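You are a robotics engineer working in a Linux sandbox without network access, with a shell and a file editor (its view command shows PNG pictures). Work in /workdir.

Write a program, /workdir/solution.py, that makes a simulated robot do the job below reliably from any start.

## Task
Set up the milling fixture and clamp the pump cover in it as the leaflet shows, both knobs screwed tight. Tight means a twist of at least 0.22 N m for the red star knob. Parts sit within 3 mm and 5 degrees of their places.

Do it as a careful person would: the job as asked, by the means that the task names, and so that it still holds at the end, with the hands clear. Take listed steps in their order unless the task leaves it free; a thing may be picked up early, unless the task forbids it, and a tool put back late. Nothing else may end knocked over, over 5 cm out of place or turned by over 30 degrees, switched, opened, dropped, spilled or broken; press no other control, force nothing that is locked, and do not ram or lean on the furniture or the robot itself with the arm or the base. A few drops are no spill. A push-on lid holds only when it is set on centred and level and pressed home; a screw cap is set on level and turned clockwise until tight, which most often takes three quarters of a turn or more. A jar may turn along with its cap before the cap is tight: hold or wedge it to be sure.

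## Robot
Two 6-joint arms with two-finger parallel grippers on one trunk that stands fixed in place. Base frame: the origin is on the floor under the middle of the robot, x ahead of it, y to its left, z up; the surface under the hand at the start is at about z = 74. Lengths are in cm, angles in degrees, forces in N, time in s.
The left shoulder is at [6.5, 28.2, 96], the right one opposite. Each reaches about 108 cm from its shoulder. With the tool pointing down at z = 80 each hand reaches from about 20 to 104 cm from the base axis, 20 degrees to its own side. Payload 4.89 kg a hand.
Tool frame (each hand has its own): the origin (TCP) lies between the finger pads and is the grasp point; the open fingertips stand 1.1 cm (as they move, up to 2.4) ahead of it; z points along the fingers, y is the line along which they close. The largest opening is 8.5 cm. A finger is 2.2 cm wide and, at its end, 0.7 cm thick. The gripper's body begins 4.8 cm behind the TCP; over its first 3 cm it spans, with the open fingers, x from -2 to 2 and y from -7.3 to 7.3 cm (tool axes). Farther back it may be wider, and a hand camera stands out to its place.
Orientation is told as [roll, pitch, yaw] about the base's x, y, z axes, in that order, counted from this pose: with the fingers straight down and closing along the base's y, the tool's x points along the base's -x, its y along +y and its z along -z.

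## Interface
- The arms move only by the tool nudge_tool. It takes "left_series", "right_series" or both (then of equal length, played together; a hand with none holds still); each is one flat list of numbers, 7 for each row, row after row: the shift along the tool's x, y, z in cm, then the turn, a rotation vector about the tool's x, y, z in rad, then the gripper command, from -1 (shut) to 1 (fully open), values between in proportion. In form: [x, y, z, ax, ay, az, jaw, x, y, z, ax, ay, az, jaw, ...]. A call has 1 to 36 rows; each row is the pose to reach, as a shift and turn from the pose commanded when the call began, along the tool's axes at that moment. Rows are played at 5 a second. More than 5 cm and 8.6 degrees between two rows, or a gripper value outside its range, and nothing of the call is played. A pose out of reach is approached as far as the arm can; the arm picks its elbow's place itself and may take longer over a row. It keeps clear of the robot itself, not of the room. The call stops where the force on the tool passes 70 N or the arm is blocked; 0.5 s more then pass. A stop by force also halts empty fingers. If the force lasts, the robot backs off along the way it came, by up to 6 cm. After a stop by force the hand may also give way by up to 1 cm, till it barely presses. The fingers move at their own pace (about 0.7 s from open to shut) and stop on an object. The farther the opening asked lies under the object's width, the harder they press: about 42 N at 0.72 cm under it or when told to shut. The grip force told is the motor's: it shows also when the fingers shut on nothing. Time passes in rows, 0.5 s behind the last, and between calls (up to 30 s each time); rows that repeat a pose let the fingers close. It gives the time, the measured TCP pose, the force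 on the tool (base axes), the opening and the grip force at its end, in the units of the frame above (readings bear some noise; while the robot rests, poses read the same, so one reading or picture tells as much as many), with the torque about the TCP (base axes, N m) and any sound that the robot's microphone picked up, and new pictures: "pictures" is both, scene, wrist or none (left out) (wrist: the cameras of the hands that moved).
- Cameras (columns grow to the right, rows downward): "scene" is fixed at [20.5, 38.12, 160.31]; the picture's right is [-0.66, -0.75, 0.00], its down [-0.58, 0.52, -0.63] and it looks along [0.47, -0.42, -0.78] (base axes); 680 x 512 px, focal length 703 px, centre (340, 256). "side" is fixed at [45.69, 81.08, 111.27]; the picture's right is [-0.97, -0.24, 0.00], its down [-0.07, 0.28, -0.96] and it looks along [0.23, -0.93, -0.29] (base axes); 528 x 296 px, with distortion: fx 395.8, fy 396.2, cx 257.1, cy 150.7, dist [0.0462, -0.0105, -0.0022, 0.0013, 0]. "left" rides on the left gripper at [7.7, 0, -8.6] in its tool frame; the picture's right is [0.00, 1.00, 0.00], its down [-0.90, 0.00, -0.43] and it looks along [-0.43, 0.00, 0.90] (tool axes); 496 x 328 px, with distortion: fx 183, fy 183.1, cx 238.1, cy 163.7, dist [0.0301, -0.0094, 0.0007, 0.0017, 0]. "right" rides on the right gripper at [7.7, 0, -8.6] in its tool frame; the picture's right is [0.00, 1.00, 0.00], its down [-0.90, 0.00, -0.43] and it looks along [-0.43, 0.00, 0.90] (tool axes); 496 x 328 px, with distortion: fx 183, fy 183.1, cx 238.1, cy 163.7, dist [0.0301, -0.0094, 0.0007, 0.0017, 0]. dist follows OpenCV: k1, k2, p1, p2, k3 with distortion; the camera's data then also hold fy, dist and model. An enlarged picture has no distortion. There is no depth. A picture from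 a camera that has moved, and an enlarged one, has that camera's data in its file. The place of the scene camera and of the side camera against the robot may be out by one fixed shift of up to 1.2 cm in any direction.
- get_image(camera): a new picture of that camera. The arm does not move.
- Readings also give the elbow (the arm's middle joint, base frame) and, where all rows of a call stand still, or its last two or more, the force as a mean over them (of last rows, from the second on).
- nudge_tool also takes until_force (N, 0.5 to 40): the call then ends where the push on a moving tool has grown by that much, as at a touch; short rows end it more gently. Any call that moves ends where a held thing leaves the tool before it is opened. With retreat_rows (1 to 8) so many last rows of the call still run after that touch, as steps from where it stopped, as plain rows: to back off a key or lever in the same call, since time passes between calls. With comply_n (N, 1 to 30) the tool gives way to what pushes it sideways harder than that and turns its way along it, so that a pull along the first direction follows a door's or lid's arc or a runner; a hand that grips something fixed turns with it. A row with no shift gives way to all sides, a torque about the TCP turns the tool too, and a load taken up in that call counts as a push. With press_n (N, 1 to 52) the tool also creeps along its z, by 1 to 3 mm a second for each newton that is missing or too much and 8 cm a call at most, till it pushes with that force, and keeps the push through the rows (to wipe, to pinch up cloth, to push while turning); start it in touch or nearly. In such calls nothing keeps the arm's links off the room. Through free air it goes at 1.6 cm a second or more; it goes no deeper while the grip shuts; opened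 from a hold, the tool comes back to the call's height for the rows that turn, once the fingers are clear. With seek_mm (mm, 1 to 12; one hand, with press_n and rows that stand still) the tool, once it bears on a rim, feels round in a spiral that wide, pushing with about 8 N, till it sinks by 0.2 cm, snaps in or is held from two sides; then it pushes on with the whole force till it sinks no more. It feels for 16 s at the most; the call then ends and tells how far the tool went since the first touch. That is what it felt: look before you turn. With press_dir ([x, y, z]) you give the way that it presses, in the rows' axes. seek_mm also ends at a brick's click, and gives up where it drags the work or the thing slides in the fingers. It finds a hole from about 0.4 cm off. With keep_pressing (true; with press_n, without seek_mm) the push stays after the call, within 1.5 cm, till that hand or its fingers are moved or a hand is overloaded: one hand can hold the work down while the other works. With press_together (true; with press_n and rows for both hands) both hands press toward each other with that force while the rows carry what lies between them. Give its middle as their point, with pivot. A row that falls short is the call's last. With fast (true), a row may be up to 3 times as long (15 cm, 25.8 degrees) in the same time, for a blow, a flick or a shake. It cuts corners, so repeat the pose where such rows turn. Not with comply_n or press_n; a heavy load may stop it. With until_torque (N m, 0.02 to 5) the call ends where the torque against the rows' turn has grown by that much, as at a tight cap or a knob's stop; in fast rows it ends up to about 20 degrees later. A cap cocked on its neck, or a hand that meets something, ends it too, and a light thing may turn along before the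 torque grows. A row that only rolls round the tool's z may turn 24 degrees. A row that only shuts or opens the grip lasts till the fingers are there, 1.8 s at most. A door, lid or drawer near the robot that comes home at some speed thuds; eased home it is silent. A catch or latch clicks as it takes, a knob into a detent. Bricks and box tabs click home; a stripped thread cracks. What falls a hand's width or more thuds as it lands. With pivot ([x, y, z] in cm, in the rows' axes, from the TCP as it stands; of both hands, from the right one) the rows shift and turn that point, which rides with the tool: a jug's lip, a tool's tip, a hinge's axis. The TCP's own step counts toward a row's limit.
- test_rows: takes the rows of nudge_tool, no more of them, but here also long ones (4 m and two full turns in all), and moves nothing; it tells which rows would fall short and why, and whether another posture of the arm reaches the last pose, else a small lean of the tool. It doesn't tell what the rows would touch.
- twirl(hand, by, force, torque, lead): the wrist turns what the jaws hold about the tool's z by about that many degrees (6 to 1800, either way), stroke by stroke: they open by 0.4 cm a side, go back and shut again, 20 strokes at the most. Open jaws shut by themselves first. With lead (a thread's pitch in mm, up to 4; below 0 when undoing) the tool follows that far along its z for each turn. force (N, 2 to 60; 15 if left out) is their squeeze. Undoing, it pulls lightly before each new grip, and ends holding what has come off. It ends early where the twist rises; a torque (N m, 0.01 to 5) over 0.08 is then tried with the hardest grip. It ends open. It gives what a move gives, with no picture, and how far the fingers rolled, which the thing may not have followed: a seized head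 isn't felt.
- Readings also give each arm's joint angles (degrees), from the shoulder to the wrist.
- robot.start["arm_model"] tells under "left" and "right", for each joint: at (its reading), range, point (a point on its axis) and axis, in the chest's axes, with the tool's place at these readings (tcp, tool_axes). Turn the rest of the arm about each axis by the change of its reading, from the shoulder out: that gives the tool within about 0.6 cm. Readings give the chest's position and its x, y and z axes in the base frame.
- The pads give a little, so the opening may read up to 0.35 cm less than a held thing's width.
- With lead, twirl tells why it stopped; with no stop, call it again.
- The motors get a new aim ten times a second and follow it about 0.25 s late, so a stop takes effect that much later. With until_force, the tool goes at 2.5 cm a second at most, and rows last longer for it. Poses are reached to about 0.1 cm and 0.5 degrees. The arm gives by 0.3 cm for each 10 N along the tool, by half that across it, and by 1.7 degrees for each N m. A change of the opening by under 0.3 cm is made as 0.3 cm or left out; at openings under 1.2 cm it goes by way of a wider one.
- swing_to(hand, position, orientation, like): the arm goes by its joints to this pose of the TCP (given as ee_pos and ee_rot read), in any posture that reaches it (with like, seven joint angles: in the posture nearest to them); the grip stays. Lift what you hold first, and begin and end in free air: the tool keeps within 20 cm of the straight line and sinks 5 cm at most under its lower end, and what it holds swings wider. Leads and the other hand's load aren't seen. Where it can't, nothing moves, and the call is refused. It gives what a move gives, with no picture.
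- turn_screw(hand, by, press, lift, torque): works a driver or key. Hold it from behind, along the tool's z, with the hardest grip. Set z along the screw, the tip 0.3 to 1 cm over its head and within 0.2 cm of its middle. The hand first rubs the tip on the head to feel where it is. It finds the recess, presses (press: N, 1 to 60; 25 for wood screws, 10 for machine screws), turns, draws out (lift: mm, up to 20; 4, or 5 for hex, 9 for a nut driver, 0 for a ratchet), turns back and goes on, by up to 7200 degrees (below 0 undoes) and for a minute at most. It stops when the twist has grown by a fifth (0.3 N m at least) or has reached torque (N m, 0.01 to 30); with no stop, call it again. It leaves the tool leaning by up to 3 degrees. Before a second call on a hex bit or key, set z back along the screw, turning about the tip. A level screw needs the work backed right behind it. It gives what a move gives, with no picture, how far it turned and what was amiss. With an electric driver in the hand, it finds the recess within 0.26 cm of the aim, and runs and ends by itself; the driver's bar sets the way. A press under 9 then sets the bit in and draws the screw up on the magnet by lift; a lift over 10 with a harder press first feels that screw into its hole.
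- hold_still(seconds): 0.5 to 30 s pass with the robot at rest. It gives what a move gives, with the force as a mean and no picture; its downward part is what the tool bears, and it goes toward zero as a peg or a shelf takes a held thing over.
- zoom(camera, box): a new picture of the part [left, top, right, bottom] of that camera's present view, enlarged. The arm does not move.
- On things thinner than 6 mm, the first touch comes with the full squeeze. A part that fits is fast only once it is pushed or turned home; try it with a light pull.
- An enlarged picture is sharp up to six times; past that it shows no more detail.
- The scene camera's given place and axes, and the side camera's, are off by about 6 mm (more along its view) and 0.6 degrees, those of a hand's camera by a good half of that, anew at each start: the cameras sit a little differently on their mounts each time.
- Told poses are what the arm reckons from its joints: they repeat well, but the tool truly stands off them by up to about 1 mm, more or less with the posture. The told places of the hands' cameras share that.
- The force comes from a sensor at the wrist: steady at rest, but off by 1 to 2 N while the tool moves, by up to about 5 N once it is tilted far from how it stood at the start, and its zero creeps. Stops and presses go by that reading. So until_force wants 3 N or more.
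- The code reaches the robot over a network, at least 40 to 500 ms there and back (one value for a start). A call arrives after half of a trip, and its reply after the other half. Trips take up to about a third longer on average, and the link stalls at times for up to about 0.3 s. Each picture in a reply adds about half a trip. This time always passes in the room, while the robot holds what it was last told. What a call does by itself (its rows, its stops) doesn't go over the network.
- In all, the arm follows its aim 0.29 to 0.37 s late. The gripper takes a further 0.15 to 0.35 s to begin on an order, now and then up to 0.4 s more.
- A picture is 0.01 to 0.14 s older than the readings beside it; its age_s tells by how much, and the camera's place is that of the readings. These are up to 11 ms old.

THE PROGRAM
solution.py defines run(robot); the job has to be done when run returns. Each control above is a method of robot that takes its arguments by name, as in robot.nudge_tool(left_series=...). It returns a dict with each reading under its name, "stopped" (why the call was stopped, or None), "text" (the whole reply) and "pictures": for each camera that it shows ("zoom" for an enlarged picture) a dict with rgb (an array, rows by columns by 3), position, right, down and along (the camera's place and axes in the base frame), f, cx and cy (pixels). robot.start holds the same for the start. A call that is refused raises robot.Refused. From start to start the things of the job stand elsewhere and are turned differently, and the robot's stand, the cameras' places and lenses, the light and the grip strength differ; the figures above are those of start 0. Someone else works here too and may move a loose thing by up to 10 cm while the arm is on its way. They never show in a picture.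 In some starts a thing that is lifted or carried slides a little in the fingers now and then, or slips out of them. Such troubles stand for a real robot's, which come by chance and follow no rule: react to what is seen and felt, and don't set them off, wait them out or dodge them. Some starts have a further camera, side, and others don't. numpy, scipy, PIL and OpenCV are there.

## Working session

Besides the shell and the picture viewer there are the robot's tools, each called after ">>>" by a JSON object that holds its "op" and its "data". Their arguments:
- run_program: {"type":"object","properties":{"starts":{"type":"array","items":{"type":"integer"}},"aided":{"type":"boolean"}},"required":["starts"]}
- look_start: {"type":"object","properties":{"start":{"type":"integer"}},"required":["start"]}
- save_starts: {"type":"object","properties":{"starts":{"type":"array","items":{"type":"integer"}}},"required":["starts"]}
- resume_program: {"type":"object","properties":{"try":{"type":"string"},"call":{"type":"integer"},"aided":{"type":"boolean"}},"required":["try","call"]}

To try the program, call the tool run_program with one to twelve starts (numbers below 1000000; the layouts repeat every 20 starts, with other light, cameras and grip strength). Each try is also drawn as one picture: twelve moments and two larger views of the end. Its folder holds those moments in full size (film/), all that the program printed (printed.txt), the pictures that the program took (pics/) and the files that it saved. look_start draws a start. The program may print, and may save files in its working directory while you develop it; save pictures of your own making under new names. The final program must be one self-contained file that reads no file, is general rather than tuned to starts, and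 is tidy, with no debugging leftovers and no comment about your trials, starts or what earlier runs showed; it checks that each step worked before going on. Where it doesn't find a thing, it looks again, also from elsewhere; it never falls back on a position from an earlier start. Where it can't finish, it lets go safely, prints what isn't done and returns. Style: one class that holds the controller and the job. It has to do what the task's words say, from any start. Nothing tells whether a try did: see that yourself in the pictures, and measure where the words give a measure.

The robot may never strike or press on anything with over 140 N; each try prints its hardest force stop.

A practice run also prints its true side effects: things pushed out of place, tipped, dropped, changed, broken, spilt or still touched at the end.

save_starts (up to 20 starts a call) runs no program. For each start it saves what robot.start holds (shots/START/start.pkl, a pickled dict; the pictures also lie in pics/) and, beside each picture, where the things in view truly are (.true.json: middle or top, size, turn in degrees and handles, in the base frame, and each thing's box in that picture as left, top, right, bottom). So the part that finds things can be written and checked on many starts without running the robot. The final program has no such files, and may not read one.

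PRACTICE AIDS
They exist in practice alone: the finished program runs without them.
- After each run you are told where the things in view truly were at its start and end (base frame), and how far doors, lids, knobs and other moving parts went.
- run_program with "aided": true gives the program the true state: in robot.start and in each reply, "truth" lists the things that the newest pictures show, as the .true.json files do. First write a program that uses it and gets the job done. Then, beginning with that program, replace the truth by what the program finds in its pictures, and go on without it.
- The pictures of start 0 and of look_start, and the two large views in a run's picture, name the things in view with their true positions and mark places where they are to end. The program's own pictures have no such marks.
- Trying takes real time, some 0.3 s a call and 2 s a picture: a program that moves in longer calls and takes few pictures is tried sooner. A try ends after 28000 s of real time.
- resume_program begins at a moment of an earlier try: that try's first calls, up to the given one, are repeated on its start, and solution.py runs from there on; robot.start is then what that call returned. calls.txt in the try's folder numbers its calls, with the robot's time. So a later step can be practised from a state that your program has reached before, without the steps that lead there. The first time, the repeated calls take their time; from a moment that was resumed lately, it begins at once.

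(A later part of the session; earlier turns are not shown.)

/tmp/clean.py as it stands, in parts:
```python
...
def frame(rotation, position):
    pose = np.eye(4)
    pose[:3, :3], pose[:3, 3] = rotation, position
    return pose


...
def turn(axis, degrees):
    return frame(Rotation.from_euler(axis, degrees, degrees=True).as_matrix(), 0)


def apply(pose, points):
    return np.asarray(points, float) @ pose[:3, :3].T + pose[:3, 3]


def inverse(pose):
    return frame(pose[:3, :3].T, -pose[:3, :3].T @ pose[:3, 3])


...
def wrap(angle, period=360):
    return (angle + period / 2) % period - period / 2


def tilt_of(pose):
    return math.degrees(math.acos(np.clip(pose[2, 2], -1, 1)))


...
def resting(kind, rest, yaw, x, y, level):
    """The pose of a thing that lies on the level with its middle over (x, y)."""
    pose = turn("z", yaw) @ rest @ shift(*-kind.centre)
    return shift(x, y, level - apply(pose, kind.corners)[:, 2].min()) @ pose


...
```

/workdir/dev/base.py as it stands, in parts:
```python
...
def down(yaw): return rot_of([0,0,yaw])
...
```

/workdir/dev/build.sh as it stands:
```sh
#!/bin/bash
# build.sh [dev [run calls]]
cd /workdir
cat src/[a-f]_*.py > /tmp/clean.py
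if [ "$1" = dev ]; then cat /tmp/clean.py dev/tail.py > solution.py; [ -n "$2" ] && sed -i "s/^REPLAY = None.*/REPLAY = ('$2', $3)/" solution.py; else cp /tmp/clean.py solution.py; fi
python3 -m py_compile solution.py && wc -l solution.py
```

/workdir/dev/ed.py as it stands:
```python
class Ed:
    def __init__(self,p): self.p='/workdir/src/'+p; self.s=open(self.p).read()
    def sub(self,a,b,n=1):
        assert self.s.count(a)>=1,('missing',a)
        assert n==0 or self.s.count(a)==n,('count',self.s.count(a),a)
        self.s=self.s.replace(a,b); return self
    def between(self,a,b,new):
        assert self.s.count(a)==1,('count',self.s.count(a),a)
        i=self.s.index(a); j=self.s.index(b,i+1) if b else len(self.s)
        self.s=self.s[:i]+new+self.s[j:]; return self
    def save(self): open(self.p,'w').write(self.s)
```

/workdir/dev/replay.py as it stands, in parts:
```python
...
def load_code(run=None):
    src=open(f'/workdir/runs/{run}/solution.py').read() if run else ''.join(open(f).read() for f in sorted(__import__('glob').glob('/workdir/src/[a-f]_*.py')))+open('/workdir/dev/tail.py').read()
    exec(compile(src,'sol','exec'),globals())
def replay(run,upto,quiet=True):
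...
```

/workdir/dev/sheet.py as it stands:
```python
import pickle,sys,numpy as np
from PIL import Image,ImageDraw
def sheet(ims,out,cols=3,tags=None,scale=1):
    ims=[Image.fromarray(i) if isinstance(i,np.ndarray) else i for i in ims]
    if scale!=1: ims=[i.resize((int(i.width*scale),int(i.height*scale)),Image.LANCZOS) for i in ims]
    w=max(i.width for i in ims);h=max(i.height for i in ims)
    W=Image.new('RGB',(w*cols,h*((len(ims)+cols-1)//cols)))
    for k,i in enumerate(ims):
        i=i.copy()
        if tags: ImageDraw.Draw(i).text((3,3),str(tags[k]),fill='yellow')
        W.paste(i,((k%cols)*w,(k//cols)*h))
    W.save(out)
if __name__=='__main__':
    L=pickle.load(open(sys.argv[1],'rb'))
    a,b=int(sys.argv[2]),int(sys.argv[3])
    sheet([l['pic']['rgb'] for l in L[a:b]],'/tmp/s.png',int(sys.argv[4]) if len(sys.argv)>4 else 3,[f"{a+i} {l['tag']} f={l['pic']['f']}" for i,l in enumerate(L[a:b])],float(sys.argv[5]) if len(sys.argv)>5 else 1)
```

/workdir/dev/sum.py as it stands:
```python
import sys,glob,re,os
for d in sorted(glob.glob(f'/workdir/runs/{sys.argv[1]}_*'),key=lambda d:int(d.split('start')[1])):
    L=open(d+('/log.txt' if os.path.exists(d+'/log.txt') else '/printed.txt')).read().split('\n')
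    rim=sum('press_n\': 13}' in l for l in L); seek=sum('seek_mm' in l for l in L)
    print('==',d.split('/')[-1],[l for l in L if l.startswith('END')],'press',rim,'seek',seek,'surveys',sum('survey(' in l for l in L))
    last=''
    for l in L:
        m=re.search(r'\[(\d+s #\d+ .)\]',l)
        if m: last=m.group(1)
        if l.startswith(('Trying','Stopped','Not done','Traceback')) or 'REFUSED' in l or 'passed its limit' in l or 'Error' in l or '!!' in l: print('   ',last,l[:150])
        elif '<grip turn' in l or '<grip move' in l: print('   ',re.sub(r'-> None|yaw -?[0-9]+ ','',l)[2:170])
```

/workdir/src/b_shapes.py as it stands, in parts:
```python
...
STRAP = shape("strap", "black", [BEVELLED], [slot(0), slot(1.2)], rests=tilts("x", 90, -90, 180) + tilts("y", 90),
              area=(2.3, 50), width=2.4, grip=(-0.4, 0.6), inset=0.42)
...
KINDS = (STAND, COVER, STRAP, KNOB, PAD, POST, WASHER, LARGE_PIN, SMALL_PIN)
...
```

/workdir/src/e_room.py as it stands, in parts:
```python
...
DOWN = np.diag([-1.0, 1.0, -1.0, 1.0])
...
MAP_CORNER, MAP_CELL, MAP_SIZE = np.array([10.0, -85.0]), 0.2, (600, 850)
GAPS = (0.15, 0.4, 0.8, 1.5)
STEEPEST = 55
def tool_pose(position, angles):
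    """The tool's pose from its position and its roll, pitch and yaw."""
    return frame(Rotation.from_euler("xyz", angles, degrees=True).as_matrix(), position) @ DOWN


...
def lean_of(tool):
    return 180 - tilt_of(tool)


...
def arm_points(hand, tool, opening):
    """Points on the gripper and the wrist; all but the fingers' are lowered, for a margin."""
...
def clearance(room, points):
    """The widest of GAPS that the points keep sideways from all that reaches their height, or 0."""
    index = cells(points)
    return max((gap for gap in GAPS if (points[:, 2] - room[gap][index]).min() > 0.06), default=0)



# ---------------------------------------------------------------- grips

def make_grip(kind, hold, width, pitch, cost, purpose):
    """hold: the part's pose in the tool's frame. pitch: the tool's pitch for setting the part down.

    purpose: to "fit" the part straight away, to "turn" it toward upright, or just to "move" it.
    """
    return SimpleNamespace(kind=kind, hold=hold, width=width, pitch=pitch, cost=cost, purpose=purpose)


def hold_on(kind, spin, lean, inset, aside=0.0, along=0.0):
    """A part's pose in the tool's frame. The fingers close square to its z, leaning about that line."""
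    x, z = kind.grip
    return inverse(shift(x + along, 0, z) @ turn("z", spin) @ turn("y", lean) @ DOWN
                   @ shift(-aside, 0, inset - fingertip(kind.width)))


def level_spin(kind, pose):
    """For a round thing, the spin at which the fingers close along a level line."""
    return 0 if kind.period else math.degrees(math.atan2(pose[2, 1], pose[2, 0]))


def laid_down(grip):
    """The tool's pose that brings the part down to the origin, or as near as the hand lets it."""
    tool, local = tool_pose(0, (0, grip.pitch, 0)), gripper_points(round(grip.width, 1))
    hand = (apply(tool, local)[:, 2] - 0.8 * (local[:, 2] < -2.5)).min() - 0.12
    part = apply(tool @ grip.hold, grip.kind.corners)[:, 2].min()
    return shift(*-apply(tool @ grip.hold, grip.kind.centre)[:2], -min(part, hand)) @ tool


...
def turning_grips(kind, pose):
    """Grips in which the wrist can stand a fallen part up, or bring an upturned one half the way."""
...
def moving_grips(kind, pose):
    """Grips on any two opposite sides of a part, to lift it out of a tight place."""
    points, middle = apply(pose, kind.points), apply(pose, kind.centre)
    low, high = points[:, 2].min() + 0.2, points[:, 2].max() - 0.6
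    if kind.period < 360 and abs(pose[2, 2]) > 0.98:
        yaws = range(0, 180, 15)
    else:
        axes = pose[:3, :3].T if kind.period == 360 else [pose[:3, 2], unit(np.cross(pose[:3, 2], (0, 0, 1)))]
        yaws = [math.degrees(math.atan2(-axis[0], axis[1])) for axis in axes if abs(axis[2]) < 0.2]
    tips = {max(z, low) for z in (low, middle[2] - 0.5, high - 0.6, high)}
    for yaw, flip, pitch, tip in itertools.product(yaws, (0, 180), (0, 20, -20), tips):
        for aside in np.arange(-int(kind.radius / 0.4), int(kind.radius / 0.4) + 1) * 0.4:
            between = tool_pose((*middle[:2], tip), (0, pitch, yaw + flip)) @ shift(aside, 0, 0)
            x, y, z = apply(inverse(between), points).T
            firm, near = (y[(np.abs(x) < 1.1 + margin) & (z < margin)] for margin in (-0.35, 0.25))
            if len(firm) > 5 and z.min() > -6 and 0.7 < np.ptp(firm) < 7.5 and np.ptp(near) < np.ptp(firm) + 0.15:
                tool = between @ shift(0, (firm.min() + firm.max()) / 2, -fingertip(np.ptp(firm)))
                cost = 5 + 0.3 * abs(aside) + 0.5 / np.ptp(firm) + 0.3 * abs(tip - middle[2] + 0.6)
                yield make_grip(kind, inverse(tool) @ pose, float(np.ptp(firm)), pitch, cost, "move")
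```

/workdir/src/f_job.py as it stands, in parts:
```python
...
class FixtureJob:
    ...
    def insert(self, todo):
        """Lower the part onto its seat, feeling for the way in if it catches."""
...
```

```bash
cd /workdir; python3 - <<'E'
import sys; sys.path.insert(0,'/workdir/dev')
from ed import Ed
e=Ed('e_room.py')
e.between("def turning_grips(kind, pose):","def moving_grips",'''def turning_grips(kind, pose):
    """Grips in which the wrist can stand a fallen part up, or bring an upturned one half the way."""
    spins = {0: range(0, 360, 30), 72: range(0, 360, 18), 360: (0, 180)}[kind.period]
    for spin, lean in itertools.product(np.add(spins, level_spin(kind, pose)), range(-180, 180, 5)):
        tool = pose @ turn("z", spin) @ turn("y", lean) @ DOWN
        halfway = tilt_of(pose) > 100 and abs(lean) > STEEPEST
        pitch = min((wrap(lean - 90), wrap(lean + 90)), key=abs) if halfway else lean
        if tilt_of(pose) < 10 or abs(tool[2, 1]) > 0.25 or max(lean_of(tool), abs(pitch)) > STEEPEST + 1:
            continue
        for inset, aside in itertools.product((0.3, 0.55, 0.8), (0, 0.6, -0.6)):
            cost = 2 + 2 * halfway + 0.6 * (0.8 - inset) + 0.2 * abs(aside) + 3 * abs(tool[2, 1])
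            grip = make_grip(kind, hold_on(kind, spin, lean, inset, aside), kind.width, pitch, cost, "turn")
            laid = laid_down(grip) @ grip.hold
            may_sink = 0.6 * (kind.period < 360) if halfway else 1.2 * (kind.height < 2)
            nose_down = kind is STRAP and laid[2, 0] > 0.5
            if apply(laid, kind.corners)[:, 2].min() < may_sink + 0.01 and not nose_down:
                yield grip


''').save()
E
dev/build.sh dev; python3 - <<'E'
exec(open('/workdir/dev/replay.py').read()); load_code()
for kind in KINDS[1:]:
    for rest in kind.rests:
        pose=resting(kind,rest,20,60,20,74)
        room={g:np.full(MAP_SIZE,74,np.float32) for g in GAPS}
        out=[]
        for mk in (fitting_grips,turning_grips,moving_grips):
            n=0
            for g in mk(kind,pose):
                t=pose@inverse(g.hold)
                if lean_of(t)<56 and clearance(room,arm_points('left',t,g.width+1)): n+=1
            out.append(n)
        print(kind.name,round(tilt_of(rest)),np.round(rest[2,:3],1),out)
E
```

```text
1519 solution.py
pump cover 0 [0. 0. 1.] [16, 0, 420]
pump cover 90 [0. 1. 0.] [0, 0, 564]
pump cover 90 [-0. -1.  0.] [0, 0, 564]
pump cover 180 [ 0.  0. -1.] [0, 40, 420]
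pump cover 90 [-1.  0.  0.] [0, 80, 236]
pump cover 90 [1. 0. 0.] [0, 80, 236]
strap 0 [0. 0. 1.] [16, 0, 126]
strap 90 [0. 1. 0.] [0, 0, 434]
strap 90 [-0. -1.  0.] [0, 0, 434]
strap 180 [ 0.  0. -1.] [0, 9, 198]
strap 90 [-1.  0.  0.] [0, 73, 184]
star knob 0 [0. 0. 1.] [60, 0, 1298]
star knob 58 [-0.8  0.   0.5] [0, 169, 66]
star knob 90 [-1.  0.  0.] [0, 55, 186]
star knob 180 [-0.  0. -1.] [0, 160, 774]
rest pad 0 [0. 0. 1.] [144, 0, 1536]
rest pad 62 [-0.9  0.   0.5] [0, 149, 76]
rest pad 90 [-1.  0.  0.] [0, 39, 186]
rest pad 180 [-0.  0. -1.] [0, 180, 984]
heel post 0 [0. 0. 1.] [144, 0, 1616]
heel post 90 [-1.  0.  0.] [0, 21, 234]
heel post 180 [-0.  0. -1.] [0, 456, 1080]
washer 0 [0. 0. 1.] [24, 0, 168]
washer 90 [-1.  0.  0.] [0, 17, 174]
large pin 0 [0. 0. 1.] [144, 0, 1080]
large pin 69 [-0.9  0.   0.4] [0, 89, 72]
large pin 90 [-1.  0.  0.] [0, 29, 188]
large pin 105 [-1.   0.  -0.3] [0, 250, 84]
small pin 0 [0. 0. 1.] [144, 0, 1000]
small pin 69 [-0.9  0.   0.4] [0, 89, 106]
small pin 90 [-1.  0.  0.] [0, 29, 184]
small pin 111 [-0.9  0.  -0.4] [0, 235, 82]
```

```bash
cd /workdir; python3 - <<'E'
import sys; sys.path.insert(0,'/workdir/dev')
from ed import Ed
e=Ed('e_room.py')
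e.between("def make_grip(","def hold_on",'''def make_grip(kind, hold, width, pitch, cost, purpose, roll=0.0):
    """hold: the part's pose in the tool's frame. pitch, roll: the tool's, for setting the part down.

    purpose: to "fit" the part straight away, to "turn" it toward upright, or just to "move" it.
    """
    return SimpleNamespace(kind=kind, hold=hold, width=width, pitch=pitch, roll=roll, cost=cost, purpose=purpose)


''')
e.sub("tool_pose(0, (0, grip.pitch, 0))","tool_pose(0, (grip.roll, grip.pitch, 0))")
e.sub('''    """Grips on any two opposite sides of a part, to lift it out of a tight place."""''',
'''    """Grips on any two opposite sides of a part, to lift it out of a tight place, or to tip it off its long edge."""''')
e.sub('''                cost = 5 + 0.3 * abs(aside) + 0.5 / np.ptp(firm) + 0.3 * abs(tip - middle[2] + 0.6)
                yield make_grip(kind, inverse(tool) @ pose, float(np.ptp(firm)), pitch, cost, "move")
''','''                hold = inverse(tool) @ pose
                roll = 40 * hold[1, 2] if kind.period == 360 and pitch == 0 else 0
                cost = 5 + 0.3 * abs(aside) + 0.5 / np.ptp(firm) + 0.3 * abs(tip - middle[2] + 0.6) - abs(roll) / 20
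                yield make_grip(kind, hold, float(np.ptp(firm)), pitch, cost, "move", roll)

''')
e.sub('''default=0)



''','''default=0)


''')
e.save()
E
dev/build.sh dev
```

```text
1521 solution.py
```

>>> {"op": "run_program", "data": {"starts": [5,8,17,18,19,20,23,27,29,30,33,34]}}

```text
start 5: the program ran to its end; ended at 875 s after 375 calls; force stops 0; side effects: none; picture: runs/013_start5/film.png
truly, at the start (base frame, cm): rest pad middle [80.8, 32.8, 75.5], turned -39.0 degrees; heel post middle [61.4, 42.3, 76.3], turned -11.0 degrees; rest pad middle [77.3, 22.8, 75.5], turned -118.0 degrees; heel post middle [59.7, 29.6, 76.3], turned -64.0 degrees; large locating pin middle [59.6, 23.9, 76.3], turned -156.0 degrees; small locating pin middle [80.7, 28.5, 76.3], turned -5.0 degrees; aluminium pump cover middle [54.8, 11.5, 74.8], turned 156.0 degrees; strap clamp middle [81.6, -35.1, 74.6], turned -23.0 degrees; thick washer middle [73.5, -22.6, 74.4], turned -54.0 degrees; strap clamp middle [89.7, -11.2, 74.6], turned 170.0 degrees; thick washer middle [83.9, 2.2, 74.4], turned 72.0 degrees; red star knob middle [87.6, -26.7, 75.1], turned -97.0 degrees; red star knob middle [59.8, -9.1, 75.1], turned 75.0 degrees; white pin stand middle [71.5, 33.0, 75.0], turned -90.0 degrees
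truly, at the end (base frame, cm): rest pad middle [72.5, -0.4, 77.5], turned -14.0 degrees; heel post middle [72.5, -6.8, 78.3], turned 77.0 degrees; rest pad middle [72.5, 10.4, 77.5], turned -119.0 degrees; heel post middle [72.5, 16.8, 78.3], turned -153.0 degrees; large locating pin middle [71.7, 7.0, 78.3], turned 123.0 degrees; small locating pin middle [73.4, 2.8, 78.3], turned -92.0 degrees; aluminium pump cover middle [72.5, 5.0, 79.8], turned -90.0 degrees; strap clamp middle [72.4, -4.1, 81.2], turned -90.0 degrees; thick washer middle [72.5, -3.5, 82.2], turned 17.0 degrees; strap clamp middle [72.4, 14.0, 81.2], turned 90.0 degrees; thick washer middle [72.5, 13.5, 82.2], turned -1.0 degrees; red star knob middle [72.5, -3.6, 83.7], turned -71.0 degrees; red star knob middle [72.5, 13.6, 83.7], turned 117.0 degrees; white pin stand middle [71.5, 33.0, 75.0], turned -90.0 degrees

start 8: the program ran to its end; ended at 825 s after 379 calls; force stops 0; side effects: none; picture: runs/013_start8/film.png
truly, at the start (base frame, cm): rest pad middle [92.1, 18.8, 75.5], turned 15.0 degrees; heel post middle [78.1, 38.1, 76.3], turned -27.0 degrees; rest pad middle [61.7, -15.0, 75.5], turned 75.0 degrees; heel post middle [88.8, 10.7, 76.3], turned -145.0 degrees; large locating pin middle [80.7, 32.6, 76.3], turned -103.0 degrees; small locating pin middle [61.2, 16.1, 76.3], turned 64.0 degrees; aluminium pump cover middle [55.2, 4.8, 74.8], turned -82.0 degrees; strap clamp middle [87.8, -23.6, 74.6], turned -116.0 degrees; thick washer middle [50.5, -42.0, 74.4], turned -18.0 degrees; strap clamp middle [67.4, -37.6, 74.6], turned 106.0 degrees; thick washer middle [59.5, -8.5, 74.4], turned 50.0 degrees; red star knob middle [84.4, -11.4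, 75.1], turned 143.0 degrees; red star knob middle [95.6, -40.7, 75.1], turned 21.0 degrees; white pin stand middle [71.5, 23.0, 75.0], turned -90.0 degrees
truly, at the end (base frame, cm): rest pad middle [72.5, -10.4, 77.5], turned -68.0 degrees; heel post middle [72.5, -16.8, 78.3], turned 57.0 degrees; rest pad middle [72.5, 0.4, 77.5], turned 151.0 degrees; heel post middle [72.5, 6.8, 78.3], turned 132.0 degrees; large locating pin middle [71.7, -3.0, 78.3], turned -16.0 degrees; small locating pin middle [73.4, -7.2, 78.3], turned -9.0 degrees; aluminium pump cover middle [72.5, -5.0, 79.8], turned -90.0 degrees; strap clamp middle [72.5, 4.1, 81.2], turned 91.0 degrees; thick washer middle [72.5, -13.5, 82.2], turned -94.0 degrees; strap clamp middle [72.6, -13.9, 81.2], turned -90.0 degrees; thick washer middle [72.6, 3.6, 82.2], turned 128.0 degrees; red star knob middle [72.5, 3.6, 83.7], turned 171.0 degrees; red star knob middle [72.5, -13.6, 83.7], turned 82.0 degrees; white pin stand middle [71.5, 23.0, 75.0], turned -90.0 degrees

start 17: the program ran to its end; ended at 876 s after 370 calls; force stops 0; side effects: none; picture: runs/013_start17/film.png
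truly, at the start (base frame, cm): rest pad middle [81.1, 34.7, 75.5], turned -4.0 degrees; heel post middle [89.2, 24.8, 76.3], turned 150.0 degrees; rest pad middle [55.2, 5.2, 75.5], turned 91.0 degrees; heel post middle [56.7, 17.4, 76.3], turned 172.0 degrees; large locating pin middle [84.7, 23.3, 76.3], turned -1.0 degrees; small locating pin middle [79.8, 10.0, 76.3], turned -2.0 degrees; aluminium pump cover middle [48.2, 8.3, 74.8], turned 78.0 degrees; strap clamp middle [73.6, -40.1, 74.6], turned -67.0 degrees; thick washer middle [67.2, -21.0, 74.4], turned 101.0 degrees; strap clamp middle [52.0, -43.2, 74.6], turned -15.0 degrees; thick washer middle [55.9, -25.5, 74.4], turned 166.0 degrees; red star knob middle [79.4, -16.3, 75.1], turned 2.0 degrees; red star knob middle [63.5, -36.5, 75.1], turned -156.0 degrees; white pin stand middle [66.5, 28.0, 75.0], turned -90.0 degrees
truly, at the end (base frame, cm): rest pad middle [67.5, -5.4, 77.5], turned 76.0 degrees; heel post middle [67.5, -11.8, 78.3], turned 102.0 degrees; rest pad middle [67.5, 5.5, 77.5], turned -85.0 degrees; heel post middle [67.5, 11.8, 78.3], turned 96.0 degrees; large locating pin middle [66.7, 2.0, 78.3], turned -79.0 degrees; small locating pin middle [68.4, -2.2, 78.3], turned 69.0 degrees; aluminium pump cover middle [67.5, 0.0, 79.8], turned -90.0 degrees; strap clamp middle [71.8, -33.1, 77.7], turned 176.0 degrees; thick washer middle [67.2, -21.0, 74.4], turned 101.0 degrees; strap clamp middle [52.0, -43.2, 74.6], turned -15.0 degrees; thick washer middle [55.9, -25.5, 74.4], turned 166.0 degrees; red star knob middle [79.4, -16.3, 75.1], turned 2.0 degrees; red star knob middle [63.5, -36.5, 75.1], turned -156.0 degrees; white pin stand middle [66.5, 28.0, 75.0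], turned -90.0 degrees; leaflet middle [98.7, -2.1, 87.3], turned -77.0 degrees; rubber mallet middle [107.0, -47.0, 76.9], turned -84.0 degrees

start 18: the program ran to its end; ended at 856 s after 410 calls; force stops 0; side effects: none; picture: runs/013_start18/film.png
truly, at the start (base frame, cm): rest pad middle [71.6, 18.7, 75.5], turned -76.0 degrees; heel post middle [65.1, 28.9, 76.3], turned 85.0 degrees; rest pad middle [69.9, 0.8, 75.5], turned -171.0 degrees; heel post middle [45.0, 12.6, 76.3], turned -12.0 degrees; large locating pin middle [52.3, 46.4, 76.3], turned 108.0 degrees; small locating pin middle [37.3, 23.2, 76.3], turned -84.0 degrees; aluminium pump cover middle [42.9, 3.9, 74.8], turned 164.0 degrees; strap clamp middle [39.9, -20.8, 74.6], turned 108.0 degrees; thick washer middle [47.2, -32.3, 74.4], turned 166.0 degrees; strap clamp middle [42.6, -6.4, 74.6], turned -75.0 degrees; thick washer middle [74.9, -9.6, 74.4], turned 107.0 degrees; red star knob middle [50.9, -23.1, 75.1], turned -161.0 degrees; red star knob middle [58.6, -31.0, 75.1], turned -132.0 degrees; white pin stand middle [56.5, 33.0, 75.0], turned -90.0 degrees; leaflet middle [89.1, 11.5, 87.3], turned -93.0 degrees
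truly, at the end (base frame, cm): rest pad middle [57.5, -0.4, 77.5], turned -47.0 degrees; heel post middle [57.5, -6.8, 78.3], turned -2.0 degrees; rest pad middle [57.5, 10.4, 77.5], turned 115.0 degrees; heel post middle [57.5, 16.8, 78.3], turned -75.0 degrees; large locating pin middle [56.7, 7.0, 78.3], turned 174.0 degrees; small locating pin middle [58.4, 2.8, 78.3], turned -165.0 degrees; aluminium pump cover middle [57.5, 5.0, 79.8], turned -90.0 degrees; strap clamp middle [57.6, -4.0, 81.2], turned -90.0 degrees; thick washer middle [57.5, -3.6, 82.2], turned 82.0 degrees; strap clamp middle [57.5, 14.1, 81.2], turned 90.0 degrees; thick washer middle [57.6, 13.6, 82.2], turned -172.0 degrees; red star knob middle [57.5, 13.6, 83.7], turned -137.0 degrees; red star knob middle [57.5, -3.6, 83.7], turned -103.0 degrees; white pin stand middle [56.5, 33.0, 75.0], turned -90.0 degrees; leaflet middle [89.1, 11.5, 87.3], turned -93.0 degrees

start 19: the program ran to its end; ended at 776 s after 375 calls; force stops 0; side effects: none; picture: runs/013_start19/film.png
truly, at the start (base frame, cm): rest pad middle [69.5, 21.6, 75.5], turned -157.0 degrees; heel post middle [44.7, 20.3, 76.3], turned 152.0 degrees; rest pad middle [71.3, 1.8, 75.5], turned -55.0 degrees; heel post middle [42.1, 16.5, 76.3], turned 79.0 degrees; large locating pin middle [70.6, 11.6, 76.3], turned 69.0 degrees; small locating pin middle [44.5, 11.5, 76.3], turned 100.0 degrees; aluminium pump cover middle [41.8, -0.3, 74.8], turned -76.0 degrees; strap clamp middle [37.7, -37.3, 74.6], turned -96.0 degrees; thick washer middle [39.0, -28.1, 74.4], turned -2.0 degrees; strap clamp middle [55.5, -21.9, 74.6], turned 7.0 degrees; thick washer middle [48.0, -28.2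, 74.4], turned -18.0 degrees; red star knob middle [64.1, -27.1, 75.1], turned -71.0 degrees; red star knob middle [70.8, -22.8, 75.1], turned -15.0 degrees; white pin stand middle [56.5, 28.0, 75.0], turned -90.0 degrees
truly, at the end (base frame, cm): rest pad middle [57.5, -5.4, 77.5], turned 114.0 degrees; heel post middle [57.5, 11.8, 78.3], turned -146.0 degrees; rest pad middle [57.5, 5.4, 77.5], turned -120.0 degrees; heel post middle [57.5, -11.8, 78.3], turned 13.0 degrees; large locating pin middle [56.7, 2.0, 78.3], turned 0.0 degrees; small locating pin middle [58.4, -2.2, 78.3], turned 33.0 degrees; aluminium pump cover middle [57.6, 0.0, 79.8], turned -90.0 degrees; strap clamp middle [57.5, -8.9, 81.2], turned -90.0 degrees; thick washer middle [57.5, -8.6, 82.2], turned 88.0 degrees; strap clamp middle [57.6, 9.0, 81.2], turned 90.0 degrees; thick washer middle [57.6, 8.6, 82.2], turned 70.0 degrees; red star knob middle [57.5, -8.6, 83.7], turned -27.0 degrees; red star knob middle [57.5, 8.6, 83.7], turned 8.0 degrees; white pin stand middle [56.5, 28.0, 75.0], turned -90.0 degrees

start 20: the program ran to its end; ended at 820 s after 372 calls; force stops 0; side effects: none; picture: runs/013_start20/film.png
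truly, at the start (base frame, cm): rest pad middle [85.4, 23.2, 75.5], turned -165.0 degrees; heel post middle [63.5, 23.3, 76.3], turned 59.0 degrees; rest pad middle [79.3, 28.3, 75.5], turned -32.0 degrees; heel post middle [90.7, 26.5, 76.3], turned -26.0 degrees; large locating pin middle [87.2, 16.5, 76.3], turned 163.0 degrees; small locating pin middle [58.5, 23.7, 76.3], turned -96.0 degrees; aluminium pump cover middle [55.7, 11.9, 74.8], turned -177.0 degrees; strap clamp middle [56.2, -32.3, 74.6], turned 151.0 degrees; thick washer middle [73.5, -38.7, 74.4], turned 5.0 degrees; strap clamp middle [57.0, -9.4, 74.6], turned -165.0 degrees; thick washer middle [58.0, 5.1, 74.4], turned 26.0 degrees; red star knob middle [81.8, -19.0, 75.1], turned 77.0 degrees; red star knob middle [72.4, -15.0, 75.1], turned -71.0 degrees; white pin stand middle [71.5, 33.0, 75.0], turned -90.0 degrees
truly, at the end (base frame, cm): rest pad middle [72.5, 10.4, 77.5], turned 108.0 degrees; heel post middle [72.5, 16.8, 78.3], turned -21.0 degrees; rest pad middle [72.5, -0.4, 77.5], turned -121.0 degrees; heel post middle [72.5, -6.8, 78.3], turned -108.0 degrees; large locating pin middle [71.7, 7.0, 78.3], turned 82.0 degrees; small locating pin middle [73.4, 2.8, 78.3], turned -7.0 degrees; aluminium pump cover middle [72.4, 5.1, 79.8], turned -90.0 degrees; strap clamp middle [72.6, -3.9, 81.2], turned -90.0 degrees; thick washer middle [72.5, -3.5, 82.2], turned -74.0 degrees; strap clamp middle [72.5, 14.2, 81.2], turned 90.0 degrees; thick washer middle [72.5, 13.6, 82.2], turned -39.0 degrees; red star knob middle [72.5, -3.6, 83.7], turned 110.0 degrees; red star knob middle [72.5, 13.6, 83.7], turned -100.0 degrees; white pin stand middle [71.5, 33.0, 75.0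], turned -90.0 degrees

start 23: the program ran to its end; ended at 848 s after 405 calls; force stops 0; side effects: none; picture: runs/013_start23/film.png
truly, at the start (base frame, cm): rest pad middle [41.8, 8.3, 75.5], turned 167.0 degrees; heel post middle [69.0, 11.1, 74.9], turned -50.0 degrees; rest pad middle [71.3, 17.9, 75.5], turned 93.0 degrees; heel post middle [42.7, -1.7, 76.3], turned 160.0 degrees; large locating pin middle [69.7, 43.2, 76.3], turned -158.0 degrees; small locating pin middle [37.9, 3.7, 76.3], turned 144.0 degrees; aluminium pump cover middle [47.0, -24.3, 74.8], turned 151.0 degrees; strap clamp middle [61.1, -32.2, 74.6], turned -114.0 degrees; thick washer middle [71.1, -5.8, 74.4], turned -73.0 degrees; strap clamp middle [51.3, -41.5, 74.6], turned 93.0 degrees; thick washer middle [76.6, -38.2, 74.4], turned -180.0 degrees; red star knob middle [36.3, -25.8, 75.1], turned 19.0 degrees; red star knob middle [57.4, -41.7, 75.1], turned 77.0 degrees; leaflet middle [88.7, 4.8, 87.3], turned -83.0 degrees; white pin stand middle [56.5, 28.0, 75.0], turned -90.0 degrees
truly, at the end (base frame, cm): rest pad middle [57.5, 5.5, 77.5], turned 105.0 degrees; heel post middle [57.5, 11.8, 78.3], turned -22.0 degrees; rest pad middle [57.5, -5.4, 77.5], turned 20.0 degrees; heel post middle [57.5, -11.8, 78.3], turned -141.0 degrees; large locating pin middle [56.7, 2.0, 78.3], turned -79.0 degrees; small locating pin middle [58.4, -2.2, 78.3], turned 85.0 degrees; aluminium pump cover middle [57.4, 0.0, 79.8], turned -90.0 degrees; strap clamp middle [57.6, 8.9, 81.2], turned 90.0 degrees; thick washer middle [57.5, 8.6, 82.2], turned -5.0 degrees; strap clamp middle [57.5, -9.0, 81.2], turned -90.0 degrees; thick washer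 middle [57.5, -8.6, 82.2], turned 98.0 degrees; red star knob middle [57.5, 8.6, 83.7], turned 43.0 degrees; red star knob middle [57.5, -8.6, 83.7], turned 149.0 degrees; white pin stand middle [56.5, 28.0, 75.0], turned -90.0 degrees; leaflet middle [88.7, 4.8, 87.3], turned -83.0 degrees

start 27: the program ran to its end; ended at 988 s after 459 calls; force stops 0; side effects: none; picture: runs/013_start27/film.png
truly, at the start (base frame, cm): rest pad middle [62.6, 34.7, 75.5], turned 160.0 degrees; heel post middle [44.7, 8.5, 76.3], turned -126.0 degrees; rest pad middle [76.1, 11.7, 75.5], turned -97.0 degrees; heel post middle [55.5, 11.3, 76.3], turned 176.0 degrees; large locating pin middle [63.1, 8.1, 75.2], turned -4.0 degrees; small locating pin middle [50.2, 32.0, 76.3], turned 175.0 degrees; aluminium pump cover middle [45.8, -3.7, 74.8], turned 134.0 degrees; strap clamp middle [74.1, -31.0, 74.6], turned 164.0 degrees; thick washer middle [46.7, -26.9, 74.4], turned -72.0 degrees; strap clamp middle [72.5, -40.2, 74.6], turned -21.0 degrees; thick washer middle [45.7, -40.4, 74.4], turned 23.0 degrees; red star knob middle [58.2, -33.7, 75.1], turned -24.0 degrees; red star knob middle [65.0, -41.4, 75.1], turned -89.0 degrees; white pin stand middle [61.5, 18.0, 75.0], turned -90.0 degrees
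truly, at the end (base frame, cm): rest pad middle [62.5, -15.4, 77.5], turned -124.0 degrees; heel post middle [62.5, -21.7, 78.3], turned 166.0 degrees; rest pad middle [62.5, -4.5, 77.5], turned -174.0 degrees; heel post middle [62.5, 1.8, 78.3], turned -111.0 degrees; large locating pin middle [61.7, -8.0, 78.3], turned 78.0 degrees; small locating pin middle [63.4, -12.2, 78.3], turned 83.0 degrees; aluminium pump cover middle [62.5, -10.1, 79.8], turned -90.0 degrees; strap clamp middle [62.6, -1.1, 81.2], turned 90.0 degrees; thick washer middle [62.5, -1.4, 82.2], turned 14.0 degrees; strap clamp middle [62.6, -19.1, 81.2], turned -90.0 degrees; thick washer middle [62.5, -18.6, 82.2], turned -47.0 degrees; red star knob middle [62.5, -1.4, 83.7], turned 47.0 degrees; red star knob middle [62.5, -18.6, 83.7], turned -32.0 degrees; white pin stand middle [61.5, 18.0, 75.0], turned -90.0 degrees

start 29: the program ran to its end; ended at 892 s after 423 calls; force stops 0; side effects: none; picture: runs/013_start29/film.png
truly, at the start (base frame, cm): rest pad middle [41.1, 14.6, 75.5], turned -133.0 degrees; heel post middle [40.0, 7.8, 76.3], turned -67.0 degrees; rest pad middle [61.4, 24.4, 75.5], turned -165.0 degrees; heel post middle [51.4, 41.3, 76.3], turned 170.0 degrees; large locating pin middle [60.6, -7.0, 76.3], turned -95.0 degrees; small locating pin middle [69.5, 5.2, 76.3], turned -176.0 degrees; aluminium pump cover middle [36.0, -5.2, 74.8], turned 128.0 degrees; strap clamp middle [61.6, -29.5, 74.6], turned -168.0 degrees; thick washer middle [47.8, -39.3, 74.4], turned 110.0 degrees; strap clamp middle [42.2, -29.3, 74.6], turned 169.0 degrees; thick washer middle [30.0, -16.0, 74.4], turned 24.0 degrees; red star knob middle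 [36.3, -20.7, 75.1], turned 136.0 degrees; red star knob middle [37.9, -34.8, 75.1], turned 4.0 degrees; white pin stand middle [49.5, 25.8, 75.0], turned -86.0 degrees
truly, at the end (base frame, cm): rest pad middle [52.5, 0.4, 77.5], turned 161.0 degrees; heel post middle [52.5, 6.8, 78.3], turned -126.0 degrees; rest pad middle [52.5, -10.4, 77.5], turned 145.0 degrees; heel post middle [52.5, -16.8, 78.3], turned -113.0 degrees; large locating pin middle [51.7, -3.0, 78.3], turned -9.0 degrees; small locating pin middle [53.4, -7.2, 78.3], turned 106.0 degrees; aluminium pump cover middle [52.6, -5.1, 79.8], turned -90.0 degrees; strap clamp middle [52.6, 3.9, 81.2], turned 90.0 degrees; thick washer middle [52.5, -13.7, 82.2], turned 31.0 degrees; strap clamp middle [52.4, -14.1, 81.2], turned -90.0 degrees; thick washer middle [52.5, 3.6, 82.2], turned 89.0 degrees; red star knob middle [52.5, 3.6, 83.7], turned 154.0 degrees; red star knob middle [52.5, -13.6, 83.7], turned 42.0 degrees; white pin stand middle [49.5, 25.8, 75.0], turned -86.0 degrees; leaflet middle [83.4, -1.8, 87.3], turned -95.0 degrees

start 30: the program ran to its end; ended at 1167 s after 514 calls; force stops 0; side effects: none; picture: runs/013_start30/film.png
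truly, at the start (base frame, cm): rest pad middle [53.8, 29.9, 75.5], turned -167.0 degrees; heel post middle [67.7, 19.9, 76.3], turned -134.0 degrees; rest pad middle [45.4, 7.3, 75.5], turned 12.0 degrees; heel post middle [50.0, 9.8, 76.3], turned -174.0 degrees; large locating pin middle [56.5, 32.6, 76.3], turned 114.0 degrees; small locating pin middle [53.8, -4.4, 76.3], turned -102.0 degrees; aluminium pump cover middle [45.9, -22.2, 74.8], turned -120.0 degrees; strap clamp middle [68.1, -33.5, 74.6], turned -39.0 degrees; thick washer middle [48.7, -6.6, 74.4], turned -170.0 degrees; strap clamp middle [80.9, -38.0, 74.6], turned -68.0 degrees; thick washer middle [53.0, -46.4, 74.4], turned -27.0 degrees; red star knob middle [68.6, -20.7, 75.1], turned 37.0 degrees; red star knob middle [62.1, -45.4, 75.1], turned -136.0 degrees; white pin stand middle [66.4, 31.1, 75.0], turned -85.0 degrees; leaflet middle [89.4, 7.0, 87.3], turned -94.0 degrees
truly, at the end (base frame, cm): rest pad middle [62.5, -5.4, 77.5], turned -46.0 degrees; heel post middle [62.5, 11.8, 78.3], turned 146.0 degrees; rest pad middle [62.5, 5.4, 77.5], turned -68.0 degrees; heel post middle [62.5, -11.8, 78.3], turned 125.0 degrees; large locating pin middle [61.7, 2.0, 78.3], turned -62.0 degrees; small locating pin middle [63.4, -2.2, 78.3], turned 141.0 degrees; aluminium pump cover middle [62.5, 0.0, 79.8], turned -90.0 degrees; strap clamp middle [62.6, 9.1, 81.2], turned 90.0 degrees; thick washer middle [62.5, 8.6, 82.2], turned -105.0 degrees; strap clamp middle [62.6, -8.9, 81.2], turned -90.0 degrees; thick washer middle [62.5, -8.6, 82.2], turned -94.0 degrees; red star knob middle [62.5, 8.6, 83.7], turned 80.0 degrees; red star knob middle [62.5, -8.6, 83.7], turned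 -67.0 degrees; white pin stand middle [66.4, 31.1, 75.0], turned -85.0 degrees; leaflet middle [89.4, 7.0, 87.3], turned -94.0 degrees

start 33: the program ran to its end; ended at 753 s after 373 calls; force stops 0; side effects: none; picture: runs/013_start33/film.png
truly, at the start (base frame, cm): rest pad middle [73.4, 29.6, 75.5], turned 5.0 degrees; heel post middle [66.0, 45.3, 76.3], turned -18.0 degrees; rest pad middle [45.0, 26.1, 75.5], turned -158.0 degrees; heel post middle [54.3, 17.2, 76.3], turned 54.0 degrees; large locating pin middle [49.5, 15.5, 76.3], turned 120.0 degrees; small locating pin middle [51.1, 6.4, 76.3], turned -134.0 degrees; aluminium pump cover middle [45.6, 0.6, 74.8], turned -90.0 degrees; strap clamp middle [52.1, -25.2, 74.6], turned 12.0 degrees; thick washer middle [42.8, -9.8, 74.4], turned 153.0 degrees; strap clamp middle [44.5, -19.2, 74.6], turned -16.0 degrees; thick washer middle [41.8, -24.1, 74.4], turned -90.0 degrees; red star knob middle [49.6, -6.6, 75.1], turned 108.0 degrees; red star knob middle [74.3, -15.8, 75.1], turned -43.0 degrees; white pin stand middle [61.5, 33.0, 75.0], turned -90.0 degrees; leaflet middle [93.1, 14.4, 87.3], turned -105.0 degrees
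truly, at the end (base frame, cm): rest pad middle [62.5, 10.4, 77.5], turned 94.0 degrees; heel post middle [62.5, -6.8, 78.3], turned 55.0 degrees; rest pad middle [62.5, -0.4, 77.5], turned 117.0 degrees; heel post middle [62.5, 16.8, 78.3], turned -30.0 degrees; large locating pin middle [61.7, 7.0, 78.3], turned 51.0 degrees; small locating pin middle [63.4, 2.8, 78.3], turned 139.0 degrees; aluminium pump cover middle [62.5, 4.9, 79.8], turned -90.0 degrees; strap clamp middle [62.4, -4.0, 81.2], turned -90.0 degrees; thick washer middle [62.5, 13.7, 82.2], turned -139.0 degrees; strap clamp middle [62.5, 14.1, 81.2], turned 90.0 degrees; thick washer middle [62.5, -3.5, 82.2], turned -12.0 degrees; red star knob middle [62.5, 13.6, 83.7], turned 114.0 degrees; red star knob middle [62.5, -3.6, 83.7], turned 8.0 degrees; white pin stand middle [61.5, 33.0, 75.0], turned -90.0 degrees; leaflet middle [93.1, 14.4, 87.3], turned -105.0 degrees

start 34: the program ran to its end; ended at 806 s after 405 calls; force stops 0; side effects: none; picture: runs/013_start34/film.png
truly, at the start (base frame, cm): rest pad middle [38.4, 41.0, 75.5], turned -150.0 degrees; heel post middle [66.7, 12.3, 76.3], turned 0.0 degrees; rest pad middle [67.9, 0.9, 75.5], turned -62.0 degrees; heel post middle [40.5, 22.1, 76.3], turned 161.0 degrees; large locating pin middle [62.9, 18.7, 76.3], turned -78.0 degrees; small locating pin middle [53.8, 50.3, 76.3], turned -66.0 degrees; aluminium pump cover middle [36.4, 6.5, 74.8], turned 170.0 degrees; strap clamp middle [45.4, -19.7, 74.6], turned 162.0 degrees; thick washer middle [67.9, 8.0, 74.4], turned 66.0 degrees; strap clamp middle [34.5, -19.7, 74.6], turned -98.0 degrees; thick washer middle [62.7, -14.0, 74.4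], turned 131.0 degrees; red star knob middle [33.0, -1.8, 75.1], turned 77.0 degrees; red star knob middle [44.2, -31.3, 75.1], turned 89.0 degrees; white pin stand middle [51.5, 33.0, 75.0], turned -90.0 degrees; leaflet middle [81.7, 8.1, 87.3], turned -88.0 degrees
truly, at the end (base frame, cm): rest pad middle [52.5, -0.4, 77.5], turned -78.0 degrees; heel post middle [52.5, -6.8, 78.3], turned -73.0 degrees; rest pad middle [52.5, 10.4, 77.5], turned -136.0 degrees; heel post middle [52.5, 16.8, 78.3], turned 75.0 degrees; large locating pin middle [51.7, 7.0, 78.3], turned -157.0 degrees; small locating pin middle [53.4, 2.8, 78.3], turned -1.0 degrees; aluminium pump cover middle [52.6, 5.0, 79.8], turned -90.0 degrees; strap clamp middle [52.5, 14.0, 81.2], turned 90.0 degrees; thick washer middle [52.6, 13.6, 82.2], turned -8.0 degrees; strap clamp middle [52.5, -4.0, 81.2], turned -90.0 degrees; thick washer middle [52.5, -3.6, 82.2], turned 54.0 degrees; red star knob middle [52.5, 13.6, 83.7], turned 114.0 degrees; red star knob middle [52.5, -3.6, 83.7], turned 151.0 degrees; white pin stand middle [51.5, 33.0, 75.0], turned -90.0 degrees; leaflet middle [81.7, 8.1, 87.3], turned -88.0 degrees
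```

```bash
cd /workdir; python3 dev/sum.py 013; grep -n "strap" runs/013_start17/log.txt | sed -n 1,60p | cut -c1-220
```

```text
== 013_start5 ['END t 875.3 calls 375 cpu 68'] press 1 seek 0 surveys 1
== 013_start8 ['END t 825.1 calls 379 cpu 122'] press 3 seek 0 surveys 1
== 013_start17 ['END t 875.6 calls 370 cpu 175'] press 1 seek 0 surveys 3
    184s #68 l Trying again: the rest pad slipped out of the fingers.
    [235s #89 r] take(<rest pad [46.26 -3.83 75.21] tilt 62 q 0.81>)  <grip turn at [46.19 -4.64 77.11] lean 7 pitch 55 w 2.4 cost 2.5>
    372s #157 l Trying again: the small pin slipped out of the fingers.
    [397s #172 l] take(<small pin [77.96  5.2  75.1 ] tilt 90 q 0.81>)  <grip move at [78.34  5.08 76.71] lean 0 pitch 0 w 4.6 cost 5.6>
    [448s #189 l] take(<small pin [53.97 23.94 75.03] tilt 90 q 0.81>)  <grip turn at [54.18 23.79 76.9 ] lean 35 pitch 55 w 2.0 cost 3.9>
    555s #238 l Trying again: the heel post slipped out of the fingers.
    830s #342 r Trying again: the strap slipped out of the fingers.
    [855s #357 r] take(<strap [ 72.92 -34.5   74.69] tilt 180 q 0.87>)  <grip turn at [ 71.82 -34.37  76.73] lean 35 pitch 55 w 2.4 cost 5.2>
    870s #365 r Trying again: the right arm did not get through: None.
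    872s #367 r Stopped: the right arm did not get through: None.
    872s #367 r Not done: strap (left), strap (right), washer (left), washer (right), star knob (left), star knob (right)
== 013_start18 ['END t 855.6 calls 410 cpu 103'] press 0 seek 0 surveys 1
    179s #79 l Trying again: the rest pad is not as it was seen before.
    [222s #93 l] take(<rest pad [73.11 24.06 75.62] tilt 180 q 0.88>)  <grip turn at [72.39 24.05 76.71] lean 40 pitch 50 w 2.4 cost 5.2>
    [270s #111 l] take(<rest pad [71.2  33.15 75.31] tilt 90 q 0.85>)  <grip turn at [70.68 32.17 76.95] lean 35 pitch 55 w 2.4 cost 3.5>
== 013_start19 ['END t 776.0 calls 375 cpu 83'] press 2 seek 0 surveys 1
== 013_start20 ['END t 819.9 calls 372 cpu 61'] press 1 seek 0 surveys 1
== 013_start23 ['END t 847.6 calls 405 cpu 82'] press 3 seek 1 surveys 1
    [332s #156 l] take(<heel post [69.04 11.13 75.06] tilt 90 q 0.88>)  <grip turn at [70.13 12.06 77.14] lean 35 pitch -55 w 1.8 cost 3.4>
    431s #205 l Trying again: the strap is no longer where it was.
== 013_start27 ['END t 988.0 calls 459 cpu 106'] press 3 seek 2 surveys 1
    [253s #104 l] take(<large pin [63.16  8.09 75.38] tilt 69 q 0.80>)  <grip turn at [63.14  7.68 77.26] lean 19 pitch -50 w 2.0 cost 3.3>
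    286s #121 l Trying again: the large pin slipped out of the fingers.
    315s #136 l Trying again: the large pin slipped out of the fingers.
    342s #151 l Trying again: the large pin slipped out of the fingers.
    [374s #166 l] take(<large pin [47.15 19.66 75.1 ] tilt 90 q 0.89>)  <grip turn at [47.27 19.91 76.72] lean 40 pitch -50 w 2.0 cost 3.2>
== 013_start29 ['END t 891.5 calls 423 cpu 88'] press 2 seek 0 surveys 1
    [208s #86 l] take(<rest pad [61.52 24.38 75.64] tilt 180 q 0.84>)  <grip turn at [62.23 24.29 76.73] lean 40 pitch -50 w 2.4 cost 5.1>
    [242s #103 l] take(<rest pad [63.85 24.35 75.35] tilt 90 q 0.76>)  <grip turn at [64.4  23.22 76.94] lean 40 pitch -50 w 2.4 cost 3.2>
    548s #252 l Trying again: the washer is no longer where it was.
== 013_start30 ['END t 1166.8 calls 514 cpu 129'] press 1 seek 0 surveys 1
    [223s #84 l] take(<rest pad [53.8  30.   75.52] tilt 180 q 0.85>)  <grip turn at [53.28 29.54 76.87] lean 35 pitch 55 w 2.4 cost 5.3>
    [264s #102 l] take(<rest pad [51.5  27.18 75.22] tilt 90 q 0.85>)  <grip turn at [52.06 28.15 76.86] lean 35 pitch 55 w 2.4 cost 3.3>
    293s #115 l Trying again: the rest pad is not as it was seen before.
    [322s #129 l] take(<rest pad [51.12 32.1  75.53] tilt 180 q 0.87>)  <grip turn at [50.41 32.06 76.61] lean 40 pitch 50 w 2.4 cost 5.1>
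    [363s #146 l] take(<rest pad [54.08 27.21 75.22] tilt 90 q 0.85>)  <grip turn at [54.65 28.17 76.85] lean 35 pitch 55 w 2.4 cost 3.7>
    434s #179 l Trying again: the large pin slipped out of the fingers.
    [466s #194 l] take(<large pin [56.52 37.41 75.03] tilt 90 q 0.87>)  <grip turn at [56.51 37.54 76.69] lean 35 pitch 55 w 2.0 cost 3.2>
    543s #228 r Trying again: the small pin slipped out of the fingers.
    [571s #243 r] take(<small pin [50.08 -9.   75.04] tilt 90 q 0.86>)  <grip turn at [50.12 -9.91 76.76] lean 35 pitch 55 w 2.0 cost 3.7>
== 013_start33 ['END t 753.0 calls 373 cpu 81'] press 2 seek 0 surveys 1
== 013_start34 ['END t 805.5 calls 405 cpu 77'] press 2 seek 0 surveys 1
    473s #235 r Trying again: the washer slipped out of the fingers.
    [500s #250 r] take(<washer [ 60.6  -11.43  75.26] tilt 90 q 0.81>)  <grip turn at [ 61.02 -12.86  76.74] lean 45 pitch -45 w 2.3 cost 4.9>
    500s #252 r Trying again: the washer slipped out of the fingers.
8:      <strap [ 73.76 -40.05  74.7 ] tilt 0 yaw -67 q 0.79>
9:      <strap [ 52.   -43.26  74.72] tilt 180 yaw -16 q 0.79>
131:      <strap [ 73.76 -40.02  74.69] tilt 0 yaw -67 q 0.80>
132:      <strap [ 52.02 -43.24  74.72] tilt 180 yaw -16 q 0.79>
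144:      <strap [ 73.63 -39.99  74.69] tilt 0 yaw -67 q 0.81>
145:      <strap [ 52.05 -43.13  74.71] tilt 180 yaw -15 q 0.85>
168:[801s #332 l] attempt(strap (left), None) ...
170:  [812s #337 r] inspect(<strap [ 73.69 -40.06  74.69] tilt 0 yaw -67 q 0.86>) -> <strap [ 73.71 -40.04  74.72] tilt 0 yaw -67 q 0.88> 
172:  [830s #342 r] take(<strap [ 73.71 -40.04  74.72] tilt 0 yaw -67 q 0.88>) -> None <grip fit at [ 73.56 -39.68  76.68] lean 0 yaw -67 pitch 0 w 2.4 cost 0.4>
174:Trying again: the strap slipped out of the fingers.
176:[837s #345 r] attempt(strap (left), None) ...
179:  [845s #352 r] inspect(<strap [ 72.86 -34.53  74.7 ] tilt 180 yaw -7 q 0.75>) -> <strap [ 72.92 -34.5   74.69] tilt 180 yaw -7 q 0.87> 
181:  [855s #357 r] take(<strap [ 72.92 -34.5   74.69] tilt 180 yaw -7 q 0.87>) -> None <grip turn at [ 71.82 -34.37  76.73] lean 35 yaw -7 pitch 55 w 2.4 cost 5.2>
186:[870s #365 r] attempt(strap (left), None) ...
190:Not done: strap (left), strap (right), washer (left), washer (right), star knob (left), star knob (right)
```

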